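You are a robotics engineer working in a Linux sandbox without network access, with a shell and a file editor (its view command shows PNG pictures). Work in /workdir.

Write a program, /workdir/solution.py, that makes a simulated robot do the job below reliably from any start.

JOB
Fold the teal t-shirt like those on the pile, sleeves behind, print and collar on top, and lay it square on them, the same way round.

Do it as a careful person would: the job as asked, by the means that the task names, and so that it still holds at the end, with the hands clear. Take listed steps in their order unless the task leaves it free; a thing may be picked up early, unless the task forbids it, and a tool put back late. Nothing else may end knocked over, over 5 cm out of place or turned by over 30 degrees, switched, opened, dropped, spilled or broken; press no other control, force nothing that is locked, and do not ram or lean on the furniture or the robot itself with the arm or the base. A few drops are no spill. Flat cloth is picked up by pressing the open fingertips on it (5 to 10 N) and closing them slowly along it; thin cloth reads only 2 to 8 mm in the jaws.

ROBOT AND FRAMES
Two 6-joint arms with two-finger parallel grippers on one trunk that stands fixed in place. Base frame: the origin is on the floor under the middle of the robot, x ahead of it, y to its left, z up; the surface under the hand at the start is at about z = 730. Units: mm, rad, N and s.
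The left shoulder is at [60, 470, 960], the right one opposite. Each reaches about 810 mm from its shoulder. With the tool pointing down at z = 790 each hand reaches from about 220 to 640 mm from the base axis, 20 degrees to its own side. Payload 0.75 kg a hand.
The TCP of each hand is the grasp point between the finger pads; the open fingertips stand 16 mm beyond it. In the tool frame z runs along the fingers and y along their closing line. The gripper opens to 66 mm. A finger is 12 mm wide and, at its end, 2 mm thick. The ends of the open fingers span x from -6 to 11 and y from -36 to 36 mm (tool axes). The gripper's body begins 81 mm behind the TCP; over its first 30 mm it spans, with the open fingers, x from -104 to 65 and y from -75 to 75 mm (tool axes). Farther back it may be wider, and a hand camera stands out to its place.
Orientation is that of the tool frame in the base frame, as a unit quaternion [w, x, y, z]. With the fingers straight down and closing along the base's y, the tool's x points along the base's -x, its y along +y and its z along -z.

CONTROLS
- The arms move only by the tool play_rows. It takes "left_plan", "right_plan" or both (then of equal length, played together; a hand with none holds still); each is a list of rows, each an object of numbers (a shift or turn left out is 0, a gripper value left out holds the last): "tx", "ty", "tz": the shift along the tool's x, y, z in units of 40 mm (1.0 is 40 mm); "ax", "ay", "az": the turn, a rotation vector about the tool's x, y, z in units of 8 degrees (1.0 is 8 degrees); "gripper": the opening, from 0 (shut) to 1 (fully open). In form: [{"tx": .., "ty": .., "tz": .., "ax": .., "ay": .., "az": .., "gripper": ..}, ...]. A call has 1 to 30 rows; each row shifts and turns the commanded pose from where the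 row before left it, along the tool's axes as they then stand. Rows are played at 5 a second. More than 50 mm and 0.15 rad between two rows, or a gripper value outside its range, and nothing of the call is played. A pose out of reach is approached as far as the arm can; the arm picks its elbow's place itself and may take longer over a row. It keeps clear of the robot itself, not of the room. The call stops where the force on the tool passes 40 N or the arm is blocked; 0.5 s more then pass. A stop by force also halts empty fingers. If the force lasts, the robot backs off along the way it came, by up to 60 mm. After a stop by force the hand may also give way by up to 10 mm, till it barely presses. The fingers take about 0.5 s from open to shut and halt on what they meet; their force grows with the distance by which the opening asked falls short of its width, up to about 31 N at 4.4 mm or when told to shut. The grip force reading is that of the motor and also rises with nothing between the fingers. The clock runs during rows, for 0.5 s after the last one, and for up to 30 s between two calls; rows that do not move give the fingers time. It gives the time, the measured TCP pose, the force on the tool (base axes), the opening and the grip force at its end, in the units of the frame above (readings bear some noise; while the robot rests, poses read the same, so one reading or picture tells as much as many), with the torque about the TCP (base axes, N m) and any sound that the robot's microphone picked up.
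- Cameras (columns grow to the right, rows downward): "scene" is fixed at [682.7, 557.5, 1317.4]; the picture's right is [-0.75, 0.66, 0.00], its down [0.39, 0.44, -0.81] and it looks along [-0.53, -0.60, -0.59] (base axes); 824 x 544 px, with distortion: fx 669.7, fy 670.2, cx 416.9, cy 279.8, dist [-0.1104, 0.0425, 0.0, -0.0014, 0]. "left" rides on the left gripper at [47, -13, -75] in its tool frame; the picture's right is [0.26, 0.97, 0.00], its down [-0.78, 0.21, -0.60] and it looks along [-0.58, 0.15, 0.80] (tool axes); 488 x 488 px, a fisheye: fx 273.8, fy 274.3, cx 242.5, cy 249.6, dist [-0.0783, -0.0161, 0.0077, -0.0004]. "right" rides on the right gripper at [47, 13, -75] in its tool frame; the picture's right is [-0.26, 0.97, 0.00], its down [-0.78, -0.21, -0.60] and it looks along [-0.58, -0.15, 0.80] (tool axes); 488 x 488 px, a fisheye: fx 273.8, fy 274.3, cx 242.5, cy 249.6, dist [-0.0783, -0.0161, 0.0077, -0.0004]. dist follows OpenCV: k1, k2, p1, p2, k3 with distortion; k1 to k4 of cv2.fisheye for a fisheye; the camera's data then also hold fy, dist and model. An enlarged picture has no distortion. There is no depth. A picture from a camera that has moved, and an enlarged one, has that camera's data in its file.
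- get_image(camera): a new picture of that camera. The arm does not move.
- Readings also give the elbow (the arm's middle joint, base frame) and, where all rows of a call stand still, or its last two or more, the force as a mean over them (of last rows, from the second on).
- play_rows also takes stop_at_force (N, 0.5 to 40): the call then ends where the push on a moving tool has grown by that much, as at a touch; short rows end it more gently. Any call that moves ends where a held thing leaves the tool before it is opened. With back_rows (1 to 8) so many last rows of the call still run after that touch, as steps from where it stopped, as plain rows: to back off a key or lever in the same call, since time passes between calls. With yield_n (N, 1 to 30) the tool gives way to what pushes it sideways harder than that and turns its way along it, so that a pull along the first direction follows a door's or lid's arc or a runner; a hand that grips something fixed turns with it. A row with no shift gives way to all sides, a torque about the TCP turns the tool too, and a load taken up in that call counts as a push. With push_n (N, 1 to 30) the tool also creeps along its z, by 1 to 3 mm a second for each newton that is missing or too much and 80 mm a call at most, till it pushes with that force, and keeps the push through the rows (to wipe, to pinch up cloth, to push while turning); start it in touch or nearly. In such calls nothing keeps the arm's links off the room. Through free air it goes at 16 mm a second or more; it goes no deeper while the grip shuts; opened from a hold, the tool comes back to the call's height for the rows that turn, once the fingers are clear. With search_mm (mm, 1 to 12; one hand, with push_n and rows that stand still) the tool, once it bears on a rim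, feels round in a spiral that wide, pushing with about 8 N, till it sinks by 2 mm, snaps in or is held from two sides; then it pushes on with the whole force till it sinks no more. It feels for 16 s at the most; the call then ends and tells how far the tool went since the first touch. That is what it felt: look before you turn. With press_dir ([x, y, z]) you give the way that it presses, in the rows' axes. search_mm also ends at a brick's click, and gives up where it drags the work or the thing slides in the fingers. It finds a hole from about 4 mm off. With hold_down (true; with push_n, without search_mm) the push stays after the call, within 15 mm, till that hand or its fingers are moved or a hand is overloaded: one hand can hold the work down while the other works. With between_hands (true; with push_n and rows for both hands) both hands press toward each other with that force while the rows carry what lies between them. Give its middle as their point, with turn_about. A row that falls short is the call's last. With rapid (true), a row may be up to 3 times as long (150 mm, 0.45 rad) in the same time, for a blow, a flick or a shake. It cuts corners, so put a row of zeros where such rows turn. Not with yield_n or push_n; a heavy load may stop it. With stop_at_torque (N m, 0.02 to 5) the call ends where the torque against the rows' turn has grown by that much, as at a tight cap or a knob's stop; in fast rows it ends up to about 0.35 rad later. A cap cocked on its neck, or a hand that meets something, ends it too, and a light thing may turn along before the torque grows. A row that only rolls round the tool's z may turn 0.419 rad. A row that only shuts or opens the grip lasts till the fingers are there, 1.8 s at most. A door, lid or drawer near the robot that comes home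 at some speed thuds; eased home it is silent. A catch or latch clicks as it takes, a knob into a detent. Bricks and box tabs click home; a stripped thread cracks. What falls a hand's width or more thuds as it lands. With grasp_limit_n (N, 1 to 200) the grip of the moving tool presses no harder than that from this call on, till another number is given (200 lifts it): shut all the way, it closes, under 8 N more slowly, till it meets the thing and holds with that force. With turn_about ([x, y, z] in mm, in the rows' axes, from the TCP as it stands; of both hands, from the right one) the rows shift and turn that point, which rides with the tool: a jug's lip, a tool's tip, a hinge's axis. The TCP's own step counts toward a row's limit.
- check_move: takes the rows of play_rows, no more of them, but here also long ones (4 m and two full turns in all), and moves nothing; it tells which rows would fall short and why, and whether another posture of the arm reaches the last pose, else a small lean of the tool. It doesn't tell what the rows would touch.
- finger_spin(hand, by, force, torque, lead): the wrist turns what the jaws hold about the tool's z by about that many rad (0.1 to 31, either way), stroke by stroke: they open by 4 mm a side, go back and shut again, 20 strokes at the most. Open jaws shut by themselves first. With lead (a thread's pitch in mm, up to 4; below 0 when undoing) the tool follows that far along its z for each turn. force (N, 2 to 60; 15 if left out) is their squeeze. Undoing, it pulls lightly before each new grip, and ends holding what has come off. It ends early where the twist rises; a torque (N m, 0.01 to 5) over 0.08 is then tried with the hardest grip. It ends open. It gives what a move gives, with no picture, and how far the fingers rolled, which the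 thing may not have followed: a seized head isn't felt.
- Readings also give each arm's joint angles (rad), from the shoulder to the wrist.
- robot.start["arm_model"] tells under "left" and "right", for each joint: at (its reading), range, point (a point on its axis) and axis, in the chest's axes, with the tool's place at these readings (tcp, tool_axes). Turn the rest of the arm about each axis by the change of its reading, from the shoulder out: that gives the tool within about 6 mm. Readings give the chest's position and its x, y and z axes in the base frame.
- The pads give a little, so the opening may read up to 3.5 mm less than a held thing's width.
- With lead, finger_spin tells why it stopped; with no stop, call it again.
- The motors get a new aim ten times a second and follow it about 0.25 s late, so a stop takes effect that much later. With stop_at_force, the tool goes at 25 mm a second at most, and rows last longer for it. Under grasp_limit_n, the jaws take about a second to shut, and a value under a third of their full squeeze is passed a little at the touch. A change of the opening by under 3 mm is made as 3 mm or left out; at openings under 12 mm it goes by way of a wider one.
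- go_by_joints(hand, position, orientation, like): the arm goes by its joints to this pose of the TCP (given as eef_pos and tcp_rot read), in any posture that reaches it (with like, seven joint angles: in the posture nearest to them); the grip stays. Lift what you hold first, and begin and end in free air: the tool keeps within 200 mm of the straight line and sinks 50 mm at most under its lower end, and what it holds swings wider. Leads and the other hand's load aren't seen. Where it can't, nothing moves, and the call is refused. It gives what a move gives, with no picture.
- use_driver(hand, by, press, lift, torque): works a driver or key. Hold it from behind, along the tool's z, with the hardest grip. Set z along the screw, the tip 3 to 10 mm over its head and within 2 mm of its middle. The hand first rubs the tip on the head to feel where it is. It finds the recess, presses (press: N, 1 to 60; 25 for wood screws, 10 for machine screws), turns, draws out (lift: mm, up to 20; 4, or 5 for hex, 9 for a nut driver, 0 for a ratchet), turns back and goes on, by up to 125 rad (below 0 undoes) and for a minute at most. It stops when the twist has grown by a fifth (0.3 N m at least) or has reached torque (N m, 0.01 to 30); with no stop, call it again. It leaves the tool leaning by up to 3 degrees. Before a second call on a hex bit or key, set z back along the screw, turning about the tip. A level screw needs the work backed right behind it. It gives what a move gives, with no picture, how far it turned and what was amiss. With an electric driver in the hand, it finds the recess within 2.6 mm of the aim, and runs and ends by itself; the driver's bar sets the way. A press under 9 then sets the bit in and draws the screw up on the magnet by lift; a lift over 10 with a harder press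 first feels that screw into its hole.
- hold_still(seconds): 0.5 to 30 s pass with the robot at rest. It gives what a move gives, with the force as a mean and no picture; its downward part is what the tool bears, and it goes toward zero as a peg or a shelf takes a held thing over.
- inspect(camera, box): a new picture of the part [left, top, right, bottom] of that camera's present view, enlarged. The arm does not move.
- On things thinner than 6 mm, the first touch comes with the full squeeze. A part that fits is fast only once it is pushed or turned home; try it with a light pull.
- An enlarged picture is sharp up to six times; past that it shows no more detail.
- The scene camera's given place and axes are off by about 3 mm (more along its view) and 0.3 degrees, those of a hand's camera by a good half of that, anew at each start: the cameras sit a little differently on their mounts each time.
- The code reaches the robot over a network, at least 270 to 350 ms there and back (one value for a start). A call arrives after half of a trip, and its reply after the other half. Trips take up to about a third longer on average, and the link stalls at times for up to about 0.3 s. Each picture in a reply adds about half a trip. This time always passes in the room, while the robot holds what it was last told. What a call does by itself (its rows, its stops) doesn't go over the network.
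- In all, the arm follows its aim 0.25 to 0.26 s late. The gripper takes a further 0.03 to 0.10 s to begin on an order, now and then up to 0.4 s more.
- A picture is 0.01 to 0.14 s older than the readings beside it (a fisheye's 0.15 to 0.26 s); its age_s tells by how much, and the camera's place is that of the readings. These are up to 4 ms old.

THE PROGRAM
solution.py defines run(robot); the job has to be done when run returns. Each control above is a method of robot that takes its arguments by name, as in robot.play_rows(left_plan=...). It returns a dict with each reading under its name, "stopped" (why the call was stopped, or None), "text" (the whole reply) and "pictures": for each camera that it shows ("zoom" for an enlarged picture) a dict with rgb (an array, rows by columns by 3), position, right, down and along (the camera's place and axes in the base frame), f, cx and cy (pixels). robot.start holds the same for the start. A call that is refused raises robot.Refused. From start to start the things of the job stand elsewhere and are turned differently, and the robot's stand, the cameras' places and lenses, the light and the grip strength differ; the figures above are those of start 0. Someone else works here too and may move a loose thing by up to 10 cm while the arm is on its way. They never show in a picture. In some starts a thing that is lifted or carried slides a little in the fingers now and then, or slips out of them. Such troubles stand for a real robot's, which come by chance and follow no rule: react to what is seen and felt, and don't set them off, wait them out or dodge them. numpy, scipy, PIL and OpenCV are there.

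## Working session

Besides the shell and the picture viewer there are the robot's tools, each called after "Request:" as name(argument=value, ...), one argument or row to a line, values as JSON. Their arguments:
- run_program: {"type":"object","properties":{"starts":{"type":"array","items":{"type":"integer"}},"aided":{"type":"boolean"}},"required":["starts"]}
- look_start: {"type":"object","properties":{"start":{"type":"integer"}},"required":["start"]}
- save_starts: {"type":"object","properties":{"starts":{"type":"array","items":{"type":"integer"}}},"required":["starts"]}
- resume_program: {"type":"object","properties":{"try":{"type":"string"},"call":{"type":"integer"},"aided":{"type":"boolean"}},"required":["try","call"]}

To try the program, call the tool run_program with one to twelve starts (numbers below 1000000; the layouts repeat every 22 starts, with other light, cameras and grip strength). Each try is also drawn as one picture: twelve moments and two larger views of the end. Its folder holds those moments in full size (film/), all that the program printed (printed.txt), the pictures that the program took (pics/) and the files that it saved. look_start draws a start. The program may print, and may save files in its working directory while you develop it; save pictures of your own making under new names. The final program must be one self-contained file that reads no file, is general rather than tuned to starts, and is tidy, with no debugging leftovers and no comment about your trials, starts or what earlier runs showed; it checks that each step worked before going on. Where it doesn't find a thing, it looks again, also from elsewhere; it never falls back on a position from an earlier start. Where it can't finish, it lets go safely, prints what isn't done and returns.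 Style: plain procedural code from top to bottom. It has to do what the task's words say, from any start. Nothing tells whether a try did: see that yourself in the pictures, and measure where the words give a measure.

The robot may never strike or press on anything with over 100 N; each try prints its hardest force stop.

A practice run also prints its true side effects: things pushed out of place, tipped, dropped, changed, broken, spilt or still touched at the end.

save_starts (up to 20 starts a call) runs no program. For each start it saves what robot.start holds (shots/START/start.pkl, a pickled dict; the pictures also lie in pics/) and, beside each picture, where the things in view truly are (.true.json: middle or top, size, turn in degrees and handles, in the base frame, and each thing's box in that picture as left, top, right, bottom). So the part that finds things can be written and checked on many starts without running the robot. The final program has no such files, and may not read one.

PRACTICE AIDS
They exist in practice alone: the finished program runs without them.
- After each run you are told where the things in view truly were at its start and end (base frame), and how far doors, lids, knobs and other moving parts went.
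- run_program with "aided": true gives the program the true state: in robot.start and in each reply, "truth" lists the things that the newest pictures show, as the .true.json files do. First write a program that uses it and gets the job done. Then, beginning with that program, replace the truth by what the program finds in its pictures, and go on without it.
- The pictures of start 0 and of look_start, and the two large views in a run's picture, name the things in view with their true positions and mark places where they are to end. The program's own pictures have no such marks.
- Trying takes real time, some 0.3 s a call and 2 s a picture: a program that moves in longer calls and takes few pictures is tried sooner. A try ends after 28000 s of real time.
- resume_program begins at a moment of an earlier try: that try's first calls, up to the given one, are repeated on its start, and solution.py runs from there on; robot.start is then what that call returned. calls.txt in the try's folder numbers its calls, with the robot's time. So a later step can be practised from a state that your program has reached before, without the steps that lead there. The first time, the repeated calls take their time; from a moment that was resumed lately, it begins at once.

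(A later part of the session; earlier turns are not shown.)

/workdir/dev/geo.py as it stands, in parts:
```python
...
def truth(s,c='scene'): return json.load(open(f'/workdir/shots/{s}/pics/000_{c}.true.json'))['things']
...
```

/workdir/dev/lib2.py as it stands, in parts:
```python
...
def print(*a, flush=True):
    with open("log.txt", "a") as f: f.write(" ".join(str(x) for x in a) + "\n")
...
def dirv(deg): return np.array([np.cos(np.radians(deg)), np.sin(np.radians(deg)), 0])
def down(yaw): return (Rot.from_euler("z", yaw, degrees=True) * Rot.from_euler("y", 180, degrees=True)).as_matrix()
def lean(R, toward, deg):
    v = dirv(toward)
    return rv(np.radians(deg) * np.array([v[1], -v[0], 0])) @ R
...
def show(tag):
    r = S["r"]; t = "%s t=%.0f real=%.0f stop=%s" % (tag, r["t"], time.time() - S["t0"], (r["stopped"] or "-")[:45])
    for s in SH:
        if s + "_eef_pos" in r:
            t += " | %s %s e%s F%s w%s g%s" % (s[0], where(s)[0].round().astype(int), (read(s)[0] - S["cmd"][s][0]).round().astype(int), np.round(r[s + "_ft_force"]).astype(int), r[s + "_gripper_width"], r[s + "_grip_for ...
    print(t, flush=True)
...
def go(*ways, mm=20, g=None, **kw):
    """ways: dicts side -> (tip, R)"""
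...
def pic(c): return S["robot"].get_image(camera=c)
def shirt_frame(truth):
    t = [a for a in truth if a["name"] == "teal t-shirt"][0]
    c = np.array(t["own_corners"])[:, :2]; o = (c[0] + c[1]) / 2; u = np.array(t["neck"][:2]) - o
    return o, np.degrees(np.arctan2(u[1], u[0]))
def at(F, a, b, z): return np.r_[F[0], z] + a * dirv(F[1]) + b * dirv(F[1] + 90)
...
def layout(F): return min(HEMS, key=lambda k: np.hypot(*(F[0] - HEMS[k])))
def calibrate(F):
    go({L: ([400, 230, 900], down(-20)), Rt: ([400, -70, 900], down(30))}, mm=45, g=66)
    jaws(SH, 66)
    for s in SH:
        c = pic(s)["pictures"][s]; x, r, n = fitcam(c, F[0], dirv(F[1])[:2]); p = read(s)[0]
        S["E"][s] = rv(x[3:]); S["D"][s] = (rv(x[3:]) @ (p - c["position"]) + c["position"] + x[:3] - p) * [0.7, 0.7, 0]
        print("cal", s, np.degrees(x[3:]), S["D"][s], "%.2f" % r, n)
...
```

View /workdir/pics/m.png

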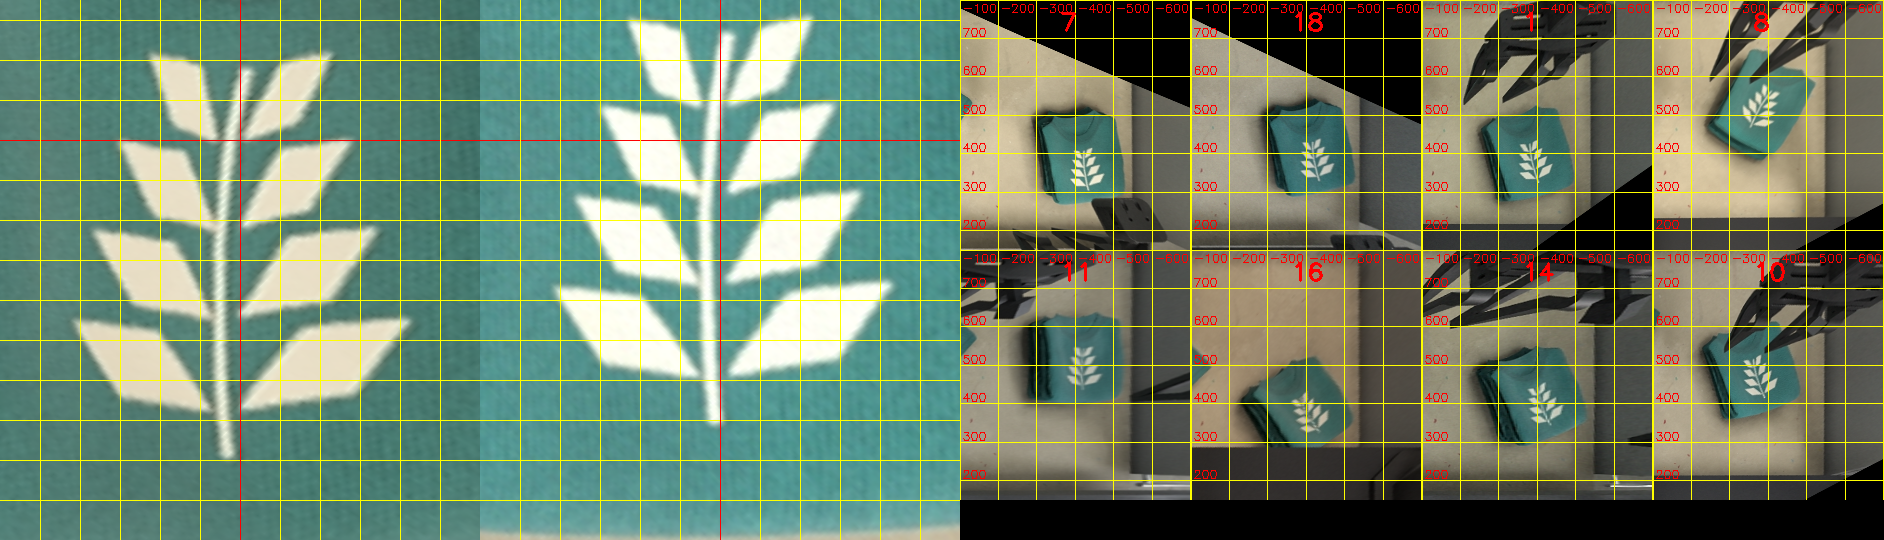

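```bash
cd /workdir/dev; python3 - <<'E'
from geo import *
import glob,re
for s in (3,5,6,17,21):
    for c in ('scene','right','left'):
        print(s,c,[(a['centre'],a['yaw']) for a in truth(s,c) if a['name'].startswith('folded')])
E
cat > e11.py <<'E'

def pile_pose():
    t = [a for c in ("scene", "right") for a in pic(c)["truth"] if a["name"].startswith("folded")]
    print([(a["centre"], a["yaw"] + 90) for a in t[:2]])
    t = max(t, key=lambda a: a["centre"][2])
    return (np.array(t["centre"][:2], float), t["yaw"] + 90)

def advance(P, slip, turn, length, f):
    """pose after the share f of a push along the pile's +b"""
    c = P[0].copy()
    for k in range(20): c = c + length * f / 20 * dirv(P[1] + turn * f * (k + 0.5) / 20 + 90 - slip)[:2]
    return (c, P[1] + turn * f)

def push(s, P, slip, turn, length, tilt, z):
    sg = np.sign(length)
    e = -95 * np.tan(np.radians(slip)) * sg + 110 ** 2 * np.radians(turn) / abs(length) * sg
    def pose(Q, gap=0, dz=0): return {s: (at(Q, e, -sg * (99 + max(0, 34 * np.tan(np.radians(tilt))) + gap), z + dz), lean(down(Q[1] + sg * 90), Q[1] - sg * 90, tilt))}
    go(pose(P, 10, 130), mm=45, g=66); go(pose(P, 10, 30), mm=25); go(pose(P, 10, 0), mm=10); show("beside"); pic(s)
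    for f in (0.5, 1):
        go(*[pose(advance(P, slip, turn, length, f - d)) for d in (0.375, 0.25, 0.125, 0)], mm=10); show("pushed"); Q = advance(P, slip, turn, length, f); print("want", Q); pile_pose()
    go(pose(Q, 14, 5), pose(Q, 20, 150), mm=20)

def job(robot):
    F = shirt_frame(robot.start["truth"]); k = layout(F)
    calibrate(F)
    go({L: ([330, 400, 1000], down(0)), Rt: ([400, -300, 950], down(90))}, mm=45)
    P = pile_pose()
    slip, turn, length = {0: (0, 0, 160), 18: (0, -10, 200), 16: (20, -20, 190), 8: (-15, 15, 190), 14: (20, 0, 180), 12: (-25, 0, 150), 7: (10, -25, 200), 2: (25, 0, 140)}[k]
    push(Rt, P, slip, turn, length, 19, 736)
    Q = pile_pose()
    push(Rt, Q, slip, -turn, -length, -8, 736)
    pile_pose()
E
cat lib2.py e11.py > ../solution.py
```

```text
3 scene []
3 right []
3 left []
5 scene [([332.0, -309.0, 761.0], -104.0), ([339.0, -321.0, 740.0], -107.0)]
5 right [([332.0, -309.0, 761.0], -104.0), ([339.0, -321.0, 740.0], -107.0)]
5 left [([332.0, -309.0, 761.0], -104.0), ([339.0, -321.0, 740.0], -107.0)]
6 scene [([320.0, -328.0, 761.0], -83.0), ([333.0, -330.0, 740.0], -85.0)]
6 right [([320.0, -328.0, 761.0], -83.0), ([333.0, -330.0, 740.0], -85.0)]
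6 left [([320.0, -328.0, 761.0], -83.0), ([333.0, -330.0, 740.0], -85.0)]
17 scene []
17 right []
17 left []
21 scene []
21 right []
21 left []
```

Request:
run_program(
  starts=[0,18,16,8,14,12,7,2],
  aided=true,
)

```text
start 0: the program ran to its end; ended at 45 s after 33 calls; force stops 0; side effects: none; picture: runs/015_start0/film.png
truly, at the start (base frame, mm): teal t-shirt middle [442.0, 136.0, 732.0], its own corners (two of the hem, then the upper outer ends) [[184.0, 13.0, 732.0], [244.0, 341.0, 732.0], [600.0, 364.0, 733.0], [510.0, -133.0, 733.0]], the middle of its top edge [642.0, 100.0, 732.0], 100% lying open; folded teal t-shirt middle [444.0, -310.0, 761.0], turned -88.0 degrees; folded teal t-shirt middle [455.0, -317.0, 740.0], turned -91.0 degrees
truly, at the end (base frame, mm): teal t-shirt middle [455.0, -12.0, 733.0], its own corners (two of the hem, then the upper outer ends) [[206.0, -150.0, 732.0], [251.0, 180.0, 732.0], [595.0, 222.0, 732.0], [520.0, -198.0, 735.0]], the middle of its top edge [652.0, -39.0, 732.0], 99% lying open; folded teal t-shirt middle [442.0, -296.0, 761.0], turned -85.0 degrees; folded teal t-shirt middle [452.0, -294.0, 740.0], turned -89.0 degrees

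start 18: the program ran to its end; ended at 46 s after 33 calls; force stops 0; side effects: none; picture: runs/015_start18/film.png
truly, at the start (base frame, mm): teal t-shirt middle [481.0, 158.0, 732.0], its own corners (two of the hem, then the upper outer ends) [[254.0, -14.0, 732.0], [245.0, 319.0, 732.0], [589.0, 413.0, 733.0], [603.0, -91.0, 733.0]], the middle of its top edge [684.0, 163.0, 732.0], 100% lying open; folded teal t-shirt middle [417.0, -379.0, 761.0], turned -78.0 degrees
truly, at the end (base frame, mm): teal t-shirt middle [481.0, 158.0, 732.0], its own corners (two of the hem, then the upper outer ends) [[254.0, -14.0, 732.0], [245.0, 319.0, 732.0], [589.0, 413.0, 733.0], [603.0, -91.0, 733.0]], the middle of its top edge [684.0, 163.0, 732.0], 100% lying open; folded teal t-shirt middle [404.0, -372.0, 761.0], turned -83.0 degrees; folded teal t-shirt middle [420.0, -361.0, 740.0], turned -83.0 degrees

start 16: the program ran to its end; ended at 48 s after 33 calls; force stops 0; side effects: none; picture: runs/015_start16/film.png
truly, at the start (base frame, mm): teal t-shirt middle [458.0, 129.0, 732.0], its own corners (two of the hem, then the upper outer ends) [[192.0, 26.0, 732.0], [275.0, 348.0, 732.0], [632.0, 345.0, 733.0], [506.0, -144.0, 733.0]], the middle of its top edge [654.0, 79.0, 732.0], 100% lying open; folded teal t-shirt middle [359.0, -337.0, 761.0], turned -58.0 degrees; folded teal t-shirt middle [371.0, -342.0, 740.0], turned -61.0 degrees
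truly, at the end (base frame, mm): teal t-shirt middle [458.0, 130.0, 732.0], its own corners (two of the hem, then the upper outer ends) [[192.0, 26.0, 732.0], [275.0, 348.0, 732.0], [632.0, 345.0, 732.0], [505.0, -143.0, 731.0]], the middle of its top edge [654.0, 79.0, 732.0], 100% lying open; folded teal t-shirt middle [363.0, -315.0, 761.0], turned -58.0 degrees; folded teal t-shirt middle [374.0, -307.0, 740.0], turned -58.0 degrees
truly, parts that move: top sink counter drawer slides from 0 (shut) to 475 (open) mm: 0 at the start, 0 to 0 on the way, 0 at the end; spray bottle trigger turns from 0 (shut) to 20 (open) degrees: -0 at the start, -0 to -0 on the way, -0 at the end; second sink counter drawer slides from 0 (shut) to 475 (open) mm: 0 at the start, 0 to 0 on the way, 0 at the end

start 8: the program ran to its end; ended at 35 s after 25 calls; force stops 0; side effects: tee pile was pushed out of place; picture: runs/015_start8/film.png
truly, at the start (base frame, mm): teal t-shirt middle [465.0, 134.0, 732.0], its own corners (two of the hem, then the upper outer ends) [[277.0, -80.0, 732.0], [202.0, 244.0, 732.0], [520.0, 406.0, 733.0], [634.0, -85.0, 733.0]], the middle of its top edge [662.0, 180.0, 732.0], 100% lying open; folded teal t-shirt middle [506.0, -344.0, 761.0], turned -119.0 degrees; folded teal t-shirt middle [510.0, -351.0, 740.0], turned -121.0 degrees
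truly, at the end (base frame, mm): teal t-shirt middle [465.0, 134.0, 732.0], its own corners (two of the hem, then the upper outer ends) [[277.0, -80.0, 732.0], [202.0, 244.0, 732.0], [520.0, 406.0, 733.0], [634.0, -85.0, 733.0]], the middle of its top edge [662.0, 180.0, 732.0], 100% lying open; folded teal t-shirt middle [540.0, -152.0, 761.0], turned -104.0 degrees; folded teal t-shirt middle [544.0, -176.0, 740.0], turned -105.0 degrees
truly, parts that move: top sink counter drawer slides from 0 (shut) to 475 (open) mm: 0 at the start, 0 to 0 on the way, 0 at the end

start 14: the program ran to its end; ended at 49 s after 33 calls; force stops 0; side effects: none; picture: runs/015_start14/film.png
truly, at the start (base frame, mm): teal t-shirt middle [450.0, 186.0, 732.0], its own corners (two of the hem, then the upper outer ends) [[246.0, -14.0, 732.0], [196.0, 315.0, 732.0], [525.0, 453.0, 733.0], [602.0, -46.0, 733.0]], the middle of its top edge [651.0, 217.0, 732.0], 100% lying open; folded teal t-shirt middle [411.0, -331.0, 761.0], turned -69.0 degrees; folded teal t-shirt middle [424.0, -333.0, 740.0], turned -71.0 degrees
truly, at the end (base frame, mm): teal t-shirt middle [450.0, 186.0, 732.0], its own corners (two of the hem, then the upper outer ends) [[246.0, -14.0, 732.0], [196.0, 315.0, 732.0], [525.0, 453.0, 733.0], [602.0, -46.0, 733.0]], the middle of its top edge [651.0, 217.0, 732.0], 100% lying open; folded teal t-shirt middle [416.0, -316.0, 761.0], turned -67.0 degrees; folded teal t-shirt middle [432.0, -308.0, 740.0], turned -67.0 degrees
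truly, parts that move: second sink counter drawer slides from 0 (shut) to 475 (open) mm: 0 at the start, 0 to 0 on the way, 0 at the end

start 12: the program ran to its end; ended at 44 s after 33 calls; force stops 0; side effects: none; picture: runs/015_start12/film.png
truly, at the start (base frame, mm): teal t-shirt middle [456.0, 154.0, 732.0], its own corners (two of the hem, then the upper outer ends) [[250.0, -44.0, 732.0], [203.0, 286.0, 732.0], [534.0, 420.0, 733.0], [605.0, -80.0, 733.0]], the middle of its top edge [657.0, 182.0, 732.0], 100% lying open; folded teal t-shirt middle [384.0, -312.0, 761.0], turned -115.0 degrees; folded teal t-shirt middle [389.0, -318.0, 740.0], turned -118.0 degrees
truly, at the end (base frame, mm): teal t-shirt middle [429.0, 68.0, 732.0], its own corners (two of the hem, then the upper outer ends) [[261.0, -160.0, 732.0], [159.0, 157.0, 732.0], [462.0, 343.0, 733.0], [614.0, -137.0, 731.0]], the middle of its top edge [622.0, 129.0, 732.0], 100% lying open; folded teal t-shirt middle [378.0, -297.0, 761.0], turned -112.0 degrees; folded teal t-shirt middle [386.0, -296.0, 740.0], turned -111.0 degrees
truly, parts that move: top sink counter drawer slides from 0 (shut) to 475 (open) mm: 0 at the start, 0 to 0 on the way, 0 at the end; second sink counter drawer slides from 0 (shut) to 475 (open) mm: 0 at the start, 0 to 0 on the way, 0 at the end

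start 7: the program ran to its end; ended at 46 s after 33 calls; force stops 0; side effects: none; picture: runs/015_start7/film.png
truly, at the start (base frame, mm): teal t-shirt middle [437.0, 138.0, 732.0], its own corners (two of the hem, then the upper outer ends) [[201.0, -23.0, 732.0], [210.0, 310.0, 732.0], [559.0, 387.0, 733.0], [545.0, -117.0, 733.0]], the middle of its top edge [640.0, 133.0, 732.0], 100% lying open; folded teal t-shirt middle [404.0, -375.0, 761.0], turned -82.0 degrees; folded teal t-shirt middle [418.0, -377.0, 740.0], turned -85.0 degrees
truly, at the end (base frame, mm): teal t-shirt middle [431.0, 84.0, 732.0], its own corners (two of the hem, then the upper outer ends) [[170.0, -29.0, 732.0], [242.0, 296.0, 732.0], [593.0, 307.0, 732.0], [492.0, -180.0, 743.0]], the middle of its top edge [627.0, 42.0, 732.0], 100% lying open; folded teal t-shirt middle [405.0, -365.0, 761.0], turned -86.0 degrees; folded teal t-shirt middle [422.0, -356.0, 740.0], turned -86.0 degrees

start 2: the program ran to its end; ended at 43 s after 33 calls; force stops 0; side effects: none; picture: runs/015_start2/film.png
truly, at the start (base frame, mm): teal t-shirt middle [415.0, 166.0, 732.0], its own corners (two of the hem, then the upper outer ends) [[188.0, -7.0, 732.0], [179.0, 326.0, 732.0], [523.0, 422.0, 733.0], [537.0, -83.0, 733.0]], the middle of its top edge [618.0, 172.0, 732.0], 100% lying open; folded teal t-shirt middle [310.0, -302.0, 761.0], turned -85.0 degrees; folded teal t-shirt middle [324.0, -307.0, 740.0], turned -88.0 degrees
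truly, at the end (base frame, mm): teal t-shirt middle [415.0, 166.0, 732.0], its own corners (two of the hem, then the upper outer ends) [[188.0, -7.0, 732.0], [179.0, 326.0, 732.0], [523.0, 422.0, 733.0], [537.0, -83.0, 733.0]], the middle of its top edge [618.0, 172.0, 732.0], 100% lying open; folded teal t-shirt middle [307.0, -299.0, 761.0], turned -87.0 degrees; folded teal t-shirt middle [331.0, -292.0, 740.0], turned -87.0 degrees
truly, parts that move: top sink counter drawer slides from 0 (shut) to 475 (open) mm: 0 at the start, 0 to 0 on the way, 0 at the end
```

```bash
cd /workdir; ls dev runs | head -150; cat dev/lib2.py
```

```text
dev:
an4.py
crop.py
dry.py
e1.py
e10.py
e11.py
e2.py
e3.py
e4.py
e5.py
e6.py
e7.py
e8.py
e9.py
fin.py
geo.py
lib0.py
lib1.py
lib2.py
mont.py
prt.py
reg.py
stage.py
t1.py
tmpl.py

runs:
003_start1
004_start0
005_start21
005_start3
006_start11
006_start15
006_start2
006_start21
006_start3
006_start5
006_start6
006_start7
007_start0
007_start13
007_start18
007_start21
007_start7
007_start9
008_start0
008_start13
008_start7
008_start9
009_start0
009_start11
009_start13
009_start15
009_start2
009_start3
009_start5
009_start7
010_start1
010_start11
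010_start12
010_start13
010_start15
010_start18
010_start21
010_start3
010_start5
010_start7
010_start9
011_start0
011_start12
011_start13
011_start15
011_start7
011_start9
012_start0
012_start1
012_start11
012_start12
012_start13
012_start15
012_start7
012_start9
013_start0
013_start10
013_start11
013_start13
013_start17
013_start18
013_start4
013_start9
014_start0
014_start11
014_start13
014_start14
014_start18
014_start19
014_start4
014_start7
015_start0
015_start12
015_start14
015_start16
015_start18
015_start2
015_start7
015_start8
import time, re
import numpy as np
import cv2
from scipy.optimize import least_squares
from scipy.ndimage import map_coordinates
from scipy.spatial.transform import Rotation as Rot
np.set_printoptions(precision=1, suppress=True, linewidth=200)
def print(*a, flush=True):
    with open("log.txt", "a") as f: f.write(" ".join(str(x) for x in a) + "\n")
def teal(rgb):
    f=rgb.astype(np.float32)
    return (f[...,1]-f[...,0])/(f[...,1]+f[...,0]+12)
HALF=[(0,0),(0,166.7),(261,167.5),(249,204),(339,259),(403,157),(437,68),(448,52),(438,34),(434.5,15),(434.5,0)]
OUT=np.array(HALF+[(a,-b) for a,b in HALF[-2:0:-1]],float)
def sdf(poly,pad=200):
    lo=poly.min(0)-pad; n=(poly.max(0)+pad-lo).astype(int)*2
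    m=np.zeros(n,np.uint8); cv2.fillPoly(m,[np.round((poly-lo)[:,::-1]*2*16).astype(np.int32)],1,shift=4)
    d=(cv2.distanceTransform(1-m,cv2.DIST_L2,5)-cv2.distanceTransform(m,cv2.DIST_L2,5))/2
    return lambda p: map_coordinates(d,((p-lo)*2).T,order=1,mode='nearest')
SD=sdf(OUT)
def rays(cam,uv):
    K=np.array([[cam['f'],0,cam['cx']],[0,cam.get('fy',cam['f']),cam['cy']],[0,0,1.]])
    uv=np.asarray(uv,float).reshape(-1,1,2)
    if cam.get('model')=='fisheye':
        q=(uv[:,0]-K[:2,2])/[K[0,0],K[1,1]]; td=np.linalg.norm(q,axis=1)+1e-9; k=cam['dist']; t=td.copy()
        for _ in range(12): t=td/(1+k[0]*t**2+k[1]*t**4+k[2]*t**6+k[3]*t**8)
        d=np.c_[q/td[:,None]*np.sin(t)[:,None],np.cos(t)]
    else:
        q=cv2.undistortPoints(uv,K,np.array(cam['dist']) if cam.get('dist') is not None else None)[:,0]; d=np.c_[q,np.ones(len(q))]; d/=np.linalg.norm(d,axis=1)[:,None]
    return d@np.array([cam['right'],cam['down'],cam['along']])
def edges(cam):
    rgb=cv2.GaussianBlur(cam['rgb'],(0,0),1.0).astype(np.float32)
    k=teal(rgb); m=(k>0.13).astype(np.uint8)
    g=np.median(rgb[...,1][k>0.2]) if (k>0.2).any() else 100
    table=((k<0.1)&(rgb[...,0]>0.75*g)).astype(np.uint8)
    dark=((k<0.1)&(rgb[...,0]<0.6*g)).astype(np.uint8); dark=cv2.morphologyEx(dark,cv2.MORPH_OPEN,np.ones((4,4)))
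    okm=cv2.dilate(table,np.ones((9,9)))&(1-cv2.dilate(dark,np.ones((9,9))))
    cs,_=cv2.findContours(m,cv2.RETR_LIST,cv2.CHAIN_APPROX_NONE)
    p=np.vstack([c[:,0] for c in cs if len(c)>30]); p=p[okm[p[:,1],p[:,0]]>0]
    p=p[(p.min(1)>3)&(p[:,0]<m.shape[1]-4)&(p[:,1]<m.shape[0]-4)]
    return p.astype(float)
def hit(o,d,z):
    return o+d*((z-o[2])/np.minimum(d[:,2],-0.05))[:,None]
def fitcam(cam,o,u,sp=8,sr=0.1):
    e=edges(cam); d=rays(cam,e); c=np.array(cam['position']); M=np.array([u,[-u[1],u[0]]])
    P=hit(c,d,733); keep=(np.abs(SD((P[:,:2]-o)@M.T))<70)&(d[:,2]<-0.3); d=d[keep]; e=e[keep]
    def res(x,full=False):
        dd=Rot.from_rotvec(x[3:]).apply(d); P=hit(c+x[:3],dd,733)
        rng=np.linalg.norm(P-c,axis=1)
        r=SD((P[:,:2]-o)@M.T)/(rng/270+0.7)
        return r if full else np.r_[r*0.3,x[:3]/sp,x[3:]/sr]
    x=np.zeros(6)
    for fs in (5,1.5,0.5): x=least_squares(res,x,loss='cauchy',f_scale=fs,x_scale=[1,1,1,.003,.003,.003]).x
    return x,np.median(np.abs(res(x,True))),len(d)

L, Rt = "left", "right"
SH = {L: np.array([60., 470., 960.]), Rt: np.array([60., -470., 960.])}
S = {}
UP = np.array([0, 0, 1.])

def rot_of(q): return Rot.from_quat([q[1], q[2], q[3], q[0]]).as_matrix()
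def rv(v): return Rot.from_rotvec(v).as_matrix()
def dirv(deg): return np.array([np.cos(np.radians(deg)), np.sin(np.radians(deg)), 0])
def down(yaw): return (Rot.from_euler("z", yaw, degrees=True) * Rot.from_euler("y", 180, degrees=True)).as_matrix()
def lean(R, toward, deg):
    v = dirv(toward)
    return rv(np.radians(deg) * np.array([v[1], -v[0], 0])) @ R
def span(s, tip, R):
    """mm by which the wrist lies beyond its reach"""
    w = tip - 216 * R[:, 2] - SH[s]
    r, h = np.hypot(w[0], w[1]), w[2]
    out = np.hypot(r, h) - 592
    if h < 60: out = max(out, np.hypot(r - 298.5, h - 67) - 300 if r > 300 else -99)
    return out
def radial(s, tip, R):
    v = tip - SH[s]; a = np.degrees(np.arctan2(v[1], v[0]))
    room = min(90, 45 + (tip[2] - 730) * 0.6)
    best = None
    for f in np.arange(0, 91, 0.5):
        Q = lean(R, a, f); d = span2(s, tip, Q)
        if d <= 0: return Q
        if best is None or d < best[0]: best = (d, Q)
        if np.degrees(np.arccos(min(1, -Q[2, 2]))) > room and f > 45: break
    if best[0] > 6: print("UNREACH", s, tip, "%.0f" % best[0])
    return best[1]
def plate(tip, R):
    """mm by which the hand comes too near the base plate"""
    P = tip + np.array([(x, y, z) for x in (-104, 65) for y in (-75, 75) for z in (-97, -130)] + [(x, y, -50) for x in (-25, 25) for y in (-45, 45)]) @ R.T
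    return np.max(np.minimum(186 - P[:, 0], 838 - P[:, 2]))
def plate2(s, tip, R):
    p, Q = raw(s, tip, R)
    return max(plate(tip, R), plate(p + 16 * Q[:, 2], Q))
def span2(s, tip, R):
    p, Q = raw(s, tip, R)
    return span(s, p + 16 * Q[:, 2], Q)
def level(s, tip, yaw, pref=0, swing=30):
    best = None
    for dy, f in sorted(((dy, f) for dy in range(-swing, swing + 1, 5) for f in range(-40, 41, 2)), key=lambda v: abs(v[1] - pref) + 2.5 * abs(v[0])):
        R = lean(down(yaw + dy), yaw + dy, f); d = max(span2(s, tip - 12 * UP, R), plate2(s, tip - 12 * UP, R))
        if d <= 0: return R
        if best is None or d < best[0]: best = (d, R)
    print("UNREACH level", s, tip, "%.0f" % best[0])
    return best[1]
def yaw_of(R): return np.degrees(np.arctan2(R[1, 1], R[0, 1])) - 90
def fit(s, tip, R):
    for f in range(0, 41, 1):
        Q = lean(R, 180, f)
        if plate2(s, tip, Q) <= 0: break
    return radial(s, tip, Q)

def read(s):
    r = S["r"]
    return np.array(r[s + "_eef_pos"], float), rot_of(r[s + "_tcp_rot"])
def where(s):
    p, R = read(s); R = S["E"][s] @ R
    return p + 16 * R[:, 2] + S["D"][s], R
def raw(s, tip, R):
    return tip - 16 * R[:, 2] - S["D"][s], S["E"][s].T @ R
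def begin(robot):
    S.update(robot=robot, t0=time.time(), r=robot.start, E={L: np.eye(3), Rt: np.eye(3)}, D={L: np.zeros(3), Rt: np.zeros(3)})
    S["cmd"] = {s: read(s) for s in SH}
    S["aim"] = {s: where(s) for s in SH}
def show(tag):
    r = S["r"]; t = "%s t=%.0f real=%.0f stop=%s" % (tag, r["t"], time.time() - S["t0"], (r["stopped"] or "-")[:45])
    for s in SH:
        if s + "_eef_pos" in r:
            t += " | %s %s e%s F%s w%s g%s" % (s[0], where(s)[0].round().astype(int), (read(s)[0] - S["cmd"][s][0]).round().astype(int), np.round(r[s + "_ft_force"]).astype(int), r[s + "_gripper_width"], r[s + "_grip_force"])
    print(t, flush=True)
def rows_to(s, poses):
    p, R = S["cmd"][s]; rows = []
    for q, Q, g in poses:
        t = R.T @ (q - p) / 40; a = np.degrees(Rot.from_matrix(R.T @ Q).as_rotvec()) / 8
        row = dict(tx=t[0], ty=t[1], tz=t[2], ax=a[0], ay=a[1], az=a[2])
        if g is not None: row["gripper"] = g / 66
        rows.append({k: float(v) for k, v in row.items()}); p, R = q, Q
    S["cmd"][s] = (p, R)
    return rows
def play(paths, **kw):
    n = max(len(p) for p in paths.values()); k = 0; shorts = 0
    while k < n:
        r = S["r"] = S["robot"].play_rows(**{s + "_plan": rows_to(s, p[k:k + 30]) for s, p in paths.items()}, **kw)
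        if "out of reach" in r["text"]:
            l = [l for l in r["text"].split("\n") if "out of reach" in l]
            k += int(re.search(r"row (\d+)", l[0]).group(1)); shorts += 1
            for s in paths: S["cmd"][s] = paths[s][k - 1][:2]
            show("SHORT"); print([x[:5] + x[x.index("(row"):] if "(row" in x else x for x in l])
            if shorts > 4: raise Miss()
            continue
        if r["stopped"]:
            show("STOP")
            for s in paths: S["cmd"][s] = read(s); S["aim"][s] = where(s)
            break
        k += 30
    return r
def go(*ways, mm=20, g=None, **kw):
    """ways: dicts side -> (tip, R)"""
    paths = {s: [] for s in ways[0]}; cur = dict(S["cmd"]); aim = S["aim"]
    for w in ways:
        goal = {s: (np.asarray(w[s][0], float), w[s][1]) for s in paths}
        turn = {s: Rot.from_matrix(aim[s][1].T @ goal[s][1]).as_rotvec() for s in paths}
        n = int(np.ceil(max(max(np.linalg.norm(goal[s][0] - aim[s][0]) / mm, np.linalg.norm(turn[s]) / 0.12, 1e-6) for s in paths)))
        for k in range(1, n + 1):
            nxt = {}
            for s in paths:
                t = aim[s][0] + (goal[s][0] - aim[s][0]) * k / n
                nxt[s] = raw(s, t, fit(s, t, aim[s][1] @ rv(turn[s] * k / n)))
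            d = {s: Rot.from_matrix(cur[s][1].T @ nxt[s][1]).as_rotvec() for s in paths}
            m = int(np.ceil(max(max(np.linalg.norm(d[s]) / 0.14, np.linalg.norm(nxt[s][0] - cur[s][0]) / min(48, 2 * mm), 1e-6) for s in paths)))
            for s in paths:
                paths[s] += [(cur[s][0] + (nxt[s][0] - cur[s][0]) * j / m, cur[s][1] @ rv(d[s] * j / m), g) for j in range(1, m + 1)]
                cur[s] = nxt[s]
        aim.update(goal)
    return play(paths, **kw)
def jaws(sides, *ws):
    return play({s: [S["cmd"][s] + (w,) for w in ws] for s in sides})
def shift(d): return {s: (S["aim"][s][0] + v, S["aim"][s][1]) for s, v in d.items()}
def settle(goal, z=True, **kw):
    go({s: (S["aim"][s][0] + (goal[s][0] - where(s)[0]) * [1, 1, z], goal[s][1]) for s in goal}, **kw)
def pic(c): return S["robot"].get_image(camera=c)
def shirt_frame(truth):
    t = [a for a in truth if a["name"] == "teal t-shirt"][0]
    c = np.array(t["own_corners"])[:, :2]; o = (c[0] + c[1]) / 2; u = np.array(t["neck"][:2]) - o
    return o, np.degrees(np.arctan2(u[1], u[0]))
def at(F, a, b, z): return np.r_[F[0], z] + a * dirv(F[1]) + b * dirv(F[1] + 90)
HEMS = {0:(214,177),1:(215,94),2:(184,160),3:(230,170),4:(270,74),5:(221,116),6:(264,223),7:(206,144),8:(240,82),9:(246,98),10:(246,66),11:(272,169),12:(226,121),13:(222,124),14:(221,150),15:(224,180),16:(234,187),17:(290,174),18:(250,152),19:(242,78),20:(206,56),21:(267,124)}
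def layout(F): return min(HEMS, key=lambda k: np.hypot(*(F[0] - HEMS[k])))
def calibrate(F):
    go({L: ([400, 230, 900], down(-20)), Rt: ([400, -70, 900], down(30))}, mm=45, g=66)
    jaws(SH, 66)
    for s in SH:
        c = pic(s)["pictures"][s]; x, r, n = fitcam(c, F[0], dirv(F[1])[:2]); p = read(s)[0]
        S["E"][s] = rv(x[3:]); S["D"][s] = (rv(x[3:]) @ (p - c["position"]) + c["position"] + x[:3] - p) * [0.7, 0.7, 0]
        print("cal", s, np.degrees(x[3:]), S["D"][s], "%.2f" % r, n)
def press(sides, want=9.0, z=741):
    todo = list(sides)
    for k in range(8):
        todo = [s for s in todo if S["r"][s + "_ft_force"][2] < (want if where(s)[0][2] < z else want + 9)]
        if not todo: break
        go(shift({s: -3.5 * UP for s in todo}))
    show("pressed %d" % k)
def pinch(goal, w, depth=3, look=False, want=9):
    go({s: (t + 80 * UP, R) for s, (t, R) in goal.items()}, {s: (t + 22 * UP, R) for s, (t, R) in goal.items()}, mm=40, g=w)
    go({s: (t + (t - where(s)[0]) * [1, 1, 0] - depth * UP, R) for s, (t, R) in goal.items()}, mm=10); press(goal, want)
    if look:
        for s in goal: pic(s)
    jaws(goal, w / 2, 0); show("shut")
    if look:
        for s in goal: pic(s)
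    if any(S["r"][s + "_gripper_width"] < 1 for s in goal):
        print("MISS"); raise Miss()
class Miss(Exception): pass
def base_lean(s, tip, yaw):
    """level fingers that keep off the base plate"""
    R = level(s, tip, yaw)
    need = (255 - tip[0]) / 1.8
    if need > 0: R = lean(down(yaw), yaw + 180, min(need, 38))
    return R
def run(robot):
    begin(robot)
    try: job(robot)
    except Miss: pass
def tell(tag):
    t = pic("scene")["truth"]
    t = [a for a in t if a["name"] == "teal t-shirt"]
    if t: print(tag, "top", t[0]["top_z"], "own", t[0]["own_corners"], "neck", t[0]["neck"], "open", t[0]["lies_open"], flush=True); return t[0]
def park():
    go({L: ([400, 330, 1030], down(-90)), Rt: ([400, -140, 1030], down(90))}, mm=45, g=66); jaws(SH, 66)
    for s in SH: pic(s)
    return tell("park")

def own(F, t):
    d = t - np.r_[F[0], 0]
    return d @ dirv(F[1]), d @ dirv(F[1] + 90)
def mix(F, G, f): return (F[0] * (1 - f) + np.asarray(G[0]) * f, F[1] * (1 - f) + G[1] * f)
def zoom(p, r=230):
    c = S["robot"].start["pictures"]["scene"]; d = np.asarray(p, float) - c["position"]; z = d @ c["along"]
    u, v, k = c["f"] * (d @ c["right"]) / z + c["cx"], c["f"] * (d @ c["down"]) / z + c["cy"], c["f"] * r / z
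    box = [max(0, u - k), max(0, v - 0.8 * k), min(823, u + k), min(543, v + 0.8 * k)]
    if box[2] - box[0] > 30 and box[3] - box[1] > 30: return S["robot"].inspect(camera="scene", box=[int(x) for x in box])
def look(tag, y=30, x=400):
    go({L: ([x, y + 170, 930], lean(down(-90), -90, -8)), Rt: ([x, y - 170, 930], lean(down(90), 90, -8))}, mm=45, g=66); jaws(SH, 66)
    for s in SH: pic(s)
    return tell(tag)
```

```bash
cd /workdir; cat dev/e10.py; echo ------; cat dev/e11.py
```

```text
def frame_of(t, yaw):
    n = np.array(t["neck"][:2], float)
    return (n - 434.5 * dirv(yaw)[:2], yaw)

def predrag(F):
    need = 234 - min(at(F, 0, b, 0)[0] for b in (143, -143))
    if need < 0: return F
    G = {L: (105, 135, -90), Rt: (105, -135, 90)}
    P = {s: at(F, *G[s][:2], 730) for s in G}
    pinch({s: (P[s], level(s, P[s], F[1] + G[s][2])) for s in G}, 36)
    d = (need + 25) * dirv(F[1])
    go(shift({s: 25 * UP + d / 3 for s in G}), shift({s: 18 * UP + d for s in G}), mm=10)
    jaws(SH, 24); go(shift({s: 90 * UP for s in G}))
    t = tell("dragged"); c = np.array(t["own_corners"], float)[:, :2]; h = c[np.argsort(c[:, 0])[:2]]; h = h[np.argsort(h[:, 1])]; d = h[1] - h[0]
    return (h.mean(0), np.degrees(np.arctan2(d[1], d[0])) - 90)

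def flip(F, C, yaw, reach):
    w = 36; b = 143
    G = {L: (22, b, -90), Rt: (22, -b, 90)}
    P = {s: at(F, *G[s][:2], 730) for s in G}
    pinch({s: (P[s], level(s, P[s], F[1] + G[s][2])) for s in G}, w)
    half = np.linalg.norm((where(L)[0] - where(Rt)[0])[:2]) / 2; B = {L: half, Rt: -half}; l = 426
    def pose(c, yaw, d, h): return {s: (np.r_[c, 730 + h] + d * dirv(yaw) + B[s] * dirv(yaw + 90), down(yaw + G[s][2])) for s in G}
    o = F[0]
    go(pose(o, F[1], 50, 60), pose((o + C) / 2, (F[1] + yaw) / 2, 90, 250), pose(C, yaw, 20, l + 25), mm=28); jaws(SH, 0); show("hung")
    go(pose(C, yaw, 50, l - 20), pose(C, yaw, reach - 45, l + 65 - reach), pose(C, yaw, reach, 16), mm=18); show("laid")
    jaws(SH, 26); go(shift({s: 15 * dirv(yaw) + 30 * UP for s in G}), shift({s: 15 * dirv(yaw) + 110 * UP for s in G}), mm=18)

def wide_half(F, C):
    w = 36; G = {L: (215, -143, -90), Rt: (215, 143, 90)}
    P = {s: at(F, *G[s][:2], 730) for s in G}
    pinch({s: (P[s], level(s, P[s], F[1] - 180 + G[s][2])) for s in G}, w)
    half = np.linalg.norm((where(L)[0] - where(Rt)[0])[:2]) / 2; B = {L: half, Rt: -half}; l = 222
    def pose(d, h, tilt=0): return {s: (np.r_[C, 730 + h] + [d, B[s], 0], lean(down(G[s][2]), 180, tilt)) for s in G}
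    go({s: (where(s)[0] + [-30, 0, 60], down(G[s][2])) for s in G}, pose(60, 190), pose(10, l + 25), mm=18); jaws(SH, 0); show("hung"); tell("hung")
    end = pose(l + 10, 12)
    go(pose(30, l - 15), pose(l - 35, 55), end, mm=15); settle(end); show("halved")
    jaws(SH, 26); go(shift({s: [10, 0, 30] for s in G}), shift({s: [10, 0, 110] for s in G}), mm=18)

def sides(F, w, want, turn):
    G = {Rt: (406, 92), L: (238, 92)}
    P = {s: at(F, *G[s], 732) for s in G}
    base = {Rt: lean(down(0), 0, 26), L: down(-180)}
    def rot(s, yaw): return rv(np.radians(yaw) * UP) @ base[s]
    go({Rt: (P[Rt] + [0, -120, 170], rot(Rt, 0)), L: (P[L] + [0, 120, 170], down(-130))}, mm=45)
    pinch({s: (P[s], rot(s, F[1] - 180)) for s in G}, w, look=True, want=want)
    c = (where(L)[0] + where(Rt)[0]) / 2 * [1, 1, 0]; half = np.linalg.norm((where(L)[0] - where(Rt)[0])[:2]) / 2
    def pose(c, yaw, h, tilt=0):
        f = yaw / 180
        R = {Rt: lean(down(yaw), yaw, 26 - 26 * f), L: lean(down(yaw - 180), yaw + 180, 26 * f)}
        return {s: (c + (730 + h) * UP + (half if s == L else -half) * dirv(yaw), lean(R[s], yaw + 90, tilt)) for s in G}
    go(pose(c + [0, 30, 0], 0, 60), pose(c + [0, 40, 0], 0, 200), mm=15); tell("rising")
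    go(pose(c + [0, 20, 0], 0, 365), mm=20); jaws(SH, 0); show("hung"); tell("hung")
    m = np.array([400., -40, 0]); n = dirv(turn - 90)
    go(*[pose(c + (m + 90 * n - c) * f, turn * f, 365) for f in np.linspace(0, 1, 7)[1:]], mm=20); jaws(SH, 0); tell("turned")
    go(pose(m + 60 * n, turn, 325), pose(m - 92 * n, turn, 185), mm=12); show("back"); tell("back")
    end = pose(m + 88 * n, turn, 16, 30)
    go(pose(m - 85 * n, turn, 170), pose(m + 40 * n, turn, 58, 15), end, mm=12); settle(end); show("laid"); tell("laid")
    jaws(SH, 28); go(shift({s: 18 * n + 25 * UP for s in G}), shift({s: 30 * n + 120 * UP for s in G}), mm=15)
    a = S["aim"]; go({L: (a[L][0] + [0, 100, 50], a[L][1]), Rt: (a[Rt][0] + [0, -200, 50], a[Rt][1])}, mm=40)

def under(F, sg, y_end, a_far, lift):
    far, near = (Rt, L) if sg > 0 else (L, Rt); w = 36
    A = {far: a_far, near: 408}
    P = {s: at(F, A[s], sg * 88, 730) for s in A}
    goal = {s: (P[s], level(s, P[s], F[1] - 180)) for s in A}
    pinch(goal, w)
    d = np.linalg.norm((where(far)[0] - where(near)[0])[:2])
    def pose(out, h): return {s: (np.array([245 + (d if s == far else 0), y_end - sg * out, 730 + h]), down(0)) for s in A}
    go({s: (where(s)[0] + 50 * UP + [5, sg * 20, 0], goal[s][1]) for s in A}, pose(15 - lift, lift), mm=15); show("raised")
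    end = pose(0, 10)
    go(pose(-50, 60), end, mm=12); settle(end); show("tucked")
    jaws(SH, 24); go(shift({s: [0, -sg * 8, 25] for s in A}), shift({s: [0, -sg * 15, 110] for s in A}), mm=15)

def half(F, w):
    B = {L: -78, Rt: 78}; Y = {L: 90, Rt: -90}
    def rot(s, yaw): return lean(down(yaw + Y[s]), yaw - Y[s], 18)
    y = F[0][1]
    go({L: ([420, y + 170, 900], rot(L, 0)), Rt: ([420, y - 170, 900], rot(Rt, 0))}, mm=45)
    pinch({s: (at(F, 215, B[s], 733), rot(s, F[1] - 180)) for s in B}, w, look=True)
    d = np.linalg.norm((where(L)[0] - where(Rt)[0])[:2]) / 2
    def pose(x, h): return {s: (np.array([x, y + (d if s == L else -d), 730 + h]), rot(s, 0)) for s in B}
    go(pose(400, 80), pose(290, 200), mm=20); show("raised"); tell("raised")
    end = pose(490, 16)
    go(pose(335, 165), end, mm=15); settle(end); show("halved")
    jaws(SH, 24); go(shift({s: [8, 0, 25] for s in B}), shift({s: [15, 0, 110] for s in B}), mm=15)

def job(robot):
    F = shirt_frame(robot.start["truth"]); k = layout(F)
    calibrate(F); F = predrag(F)
    if k in (18, 14):
        flip(F, np.array([195., 95]), -10, 431)
        under(frame_of(look("flipped", 60), 170), 1, -130, 55, 165)
        under(frame_of(look("one", 0), 180), -1, 125, 55, 135)
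        half(frame_of(look("two", 30), 180), 44 if k == 18 else 60); look("three", 30); return
    flip(F, np.array([215., 140]), 0, 345)
    wide_half(frame_of(look("flipped", 140), 180), np.array([255., 160]))
    w, want = {4: (36, 9), 11: (50, 9), 0: (62, 9), 7: (44, 14), 13: (56, 14), 19: (44, 9)}[k]
    sides(frame_of(look("half", 160, 370), 180), w, want, 180)
    look("end", -40); zoom([400, -40, 750])
------

def pile_pose():
    t = [a for c in ("scene", "right") for a in pic(c)["truth"] if a["name"].startswith("folded")]
    print([(a["centre"], a["yaw"] + 90) for a in t[:2]])
    t = max(t, key=lambda a: a["centre"][2])
    return (np.array(t["centre"][:2], float), t["yaw"] + 90)

def advance(P, slip, turn, length, f):
    """pose after the share f of a push along the pile's +b"""
    c = P[0].copy()
    for k in range(20): c = c + length * f / 20 * dirv(P[1] + turn * f * (k + 0.5) / 20 + 90 - slip)[:2]
    return (c, P[1] + turn * f)

def push(s, P, slip, turn, length, tilt, z):
    sg = np.sign(length)
    e = -95 * np.tan(np.radians(slip)) * sg + 110 ** 2 * np.radians(turn) / abs(length) * sg
    def pose(Q, gap=0, dz=0): return {s: (at(Q, e, -sg * (99 + max(0, 34 * np.tan(np.radians(tilt))) + gap), z + dz), lean(down(Q[1] + sg * 90), Q[1] - sg * 90, tilt))}
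    go(pose(P, 10, 130), mm=45, g=66); go(pose(P, 10, 30), mm=25); go(pose(P, 10, 0), mm=10); show("beside"); pic(s)
    for f in (0.5, 1):
        go(*[pose(advance(P, slip, turn, length, f - d)) for d in (0.375, 0.25, 0.125, 0)], mm=10); show("pushed"); Q = advance(P, slip, turn, length, f); print("want", Q); pile_pose()
    go(pose(Q, 14, 5), pose(Q, 20, 150), mm=20)

def job(robot):
    F = shirt_frame(robot.start["truth"]); k = layout(F)
    calibrate(F)
    go({L: ([330, 400, 1000], down(0)), Rt: ([400, -300, 950], down(90))}, mm=45)
    P = pile_pose()
    slip, turn, length = {0: (0, 0, 160), 18: (0, -10, 200), 16: (20, -20, 190), 8: (-15, 15, 190), 14: (20, 0, 180), 12: (-25, 0, 150), 7: (10, -25, 200), 2: (25, 0, 140)}[k]
    push(Rt, P, slip, turn, length, 19, 736)
    Q = pile_pose()
    push(Rt, Q, slip, -turn, -length, -8, 736)
    pile_pose()
```

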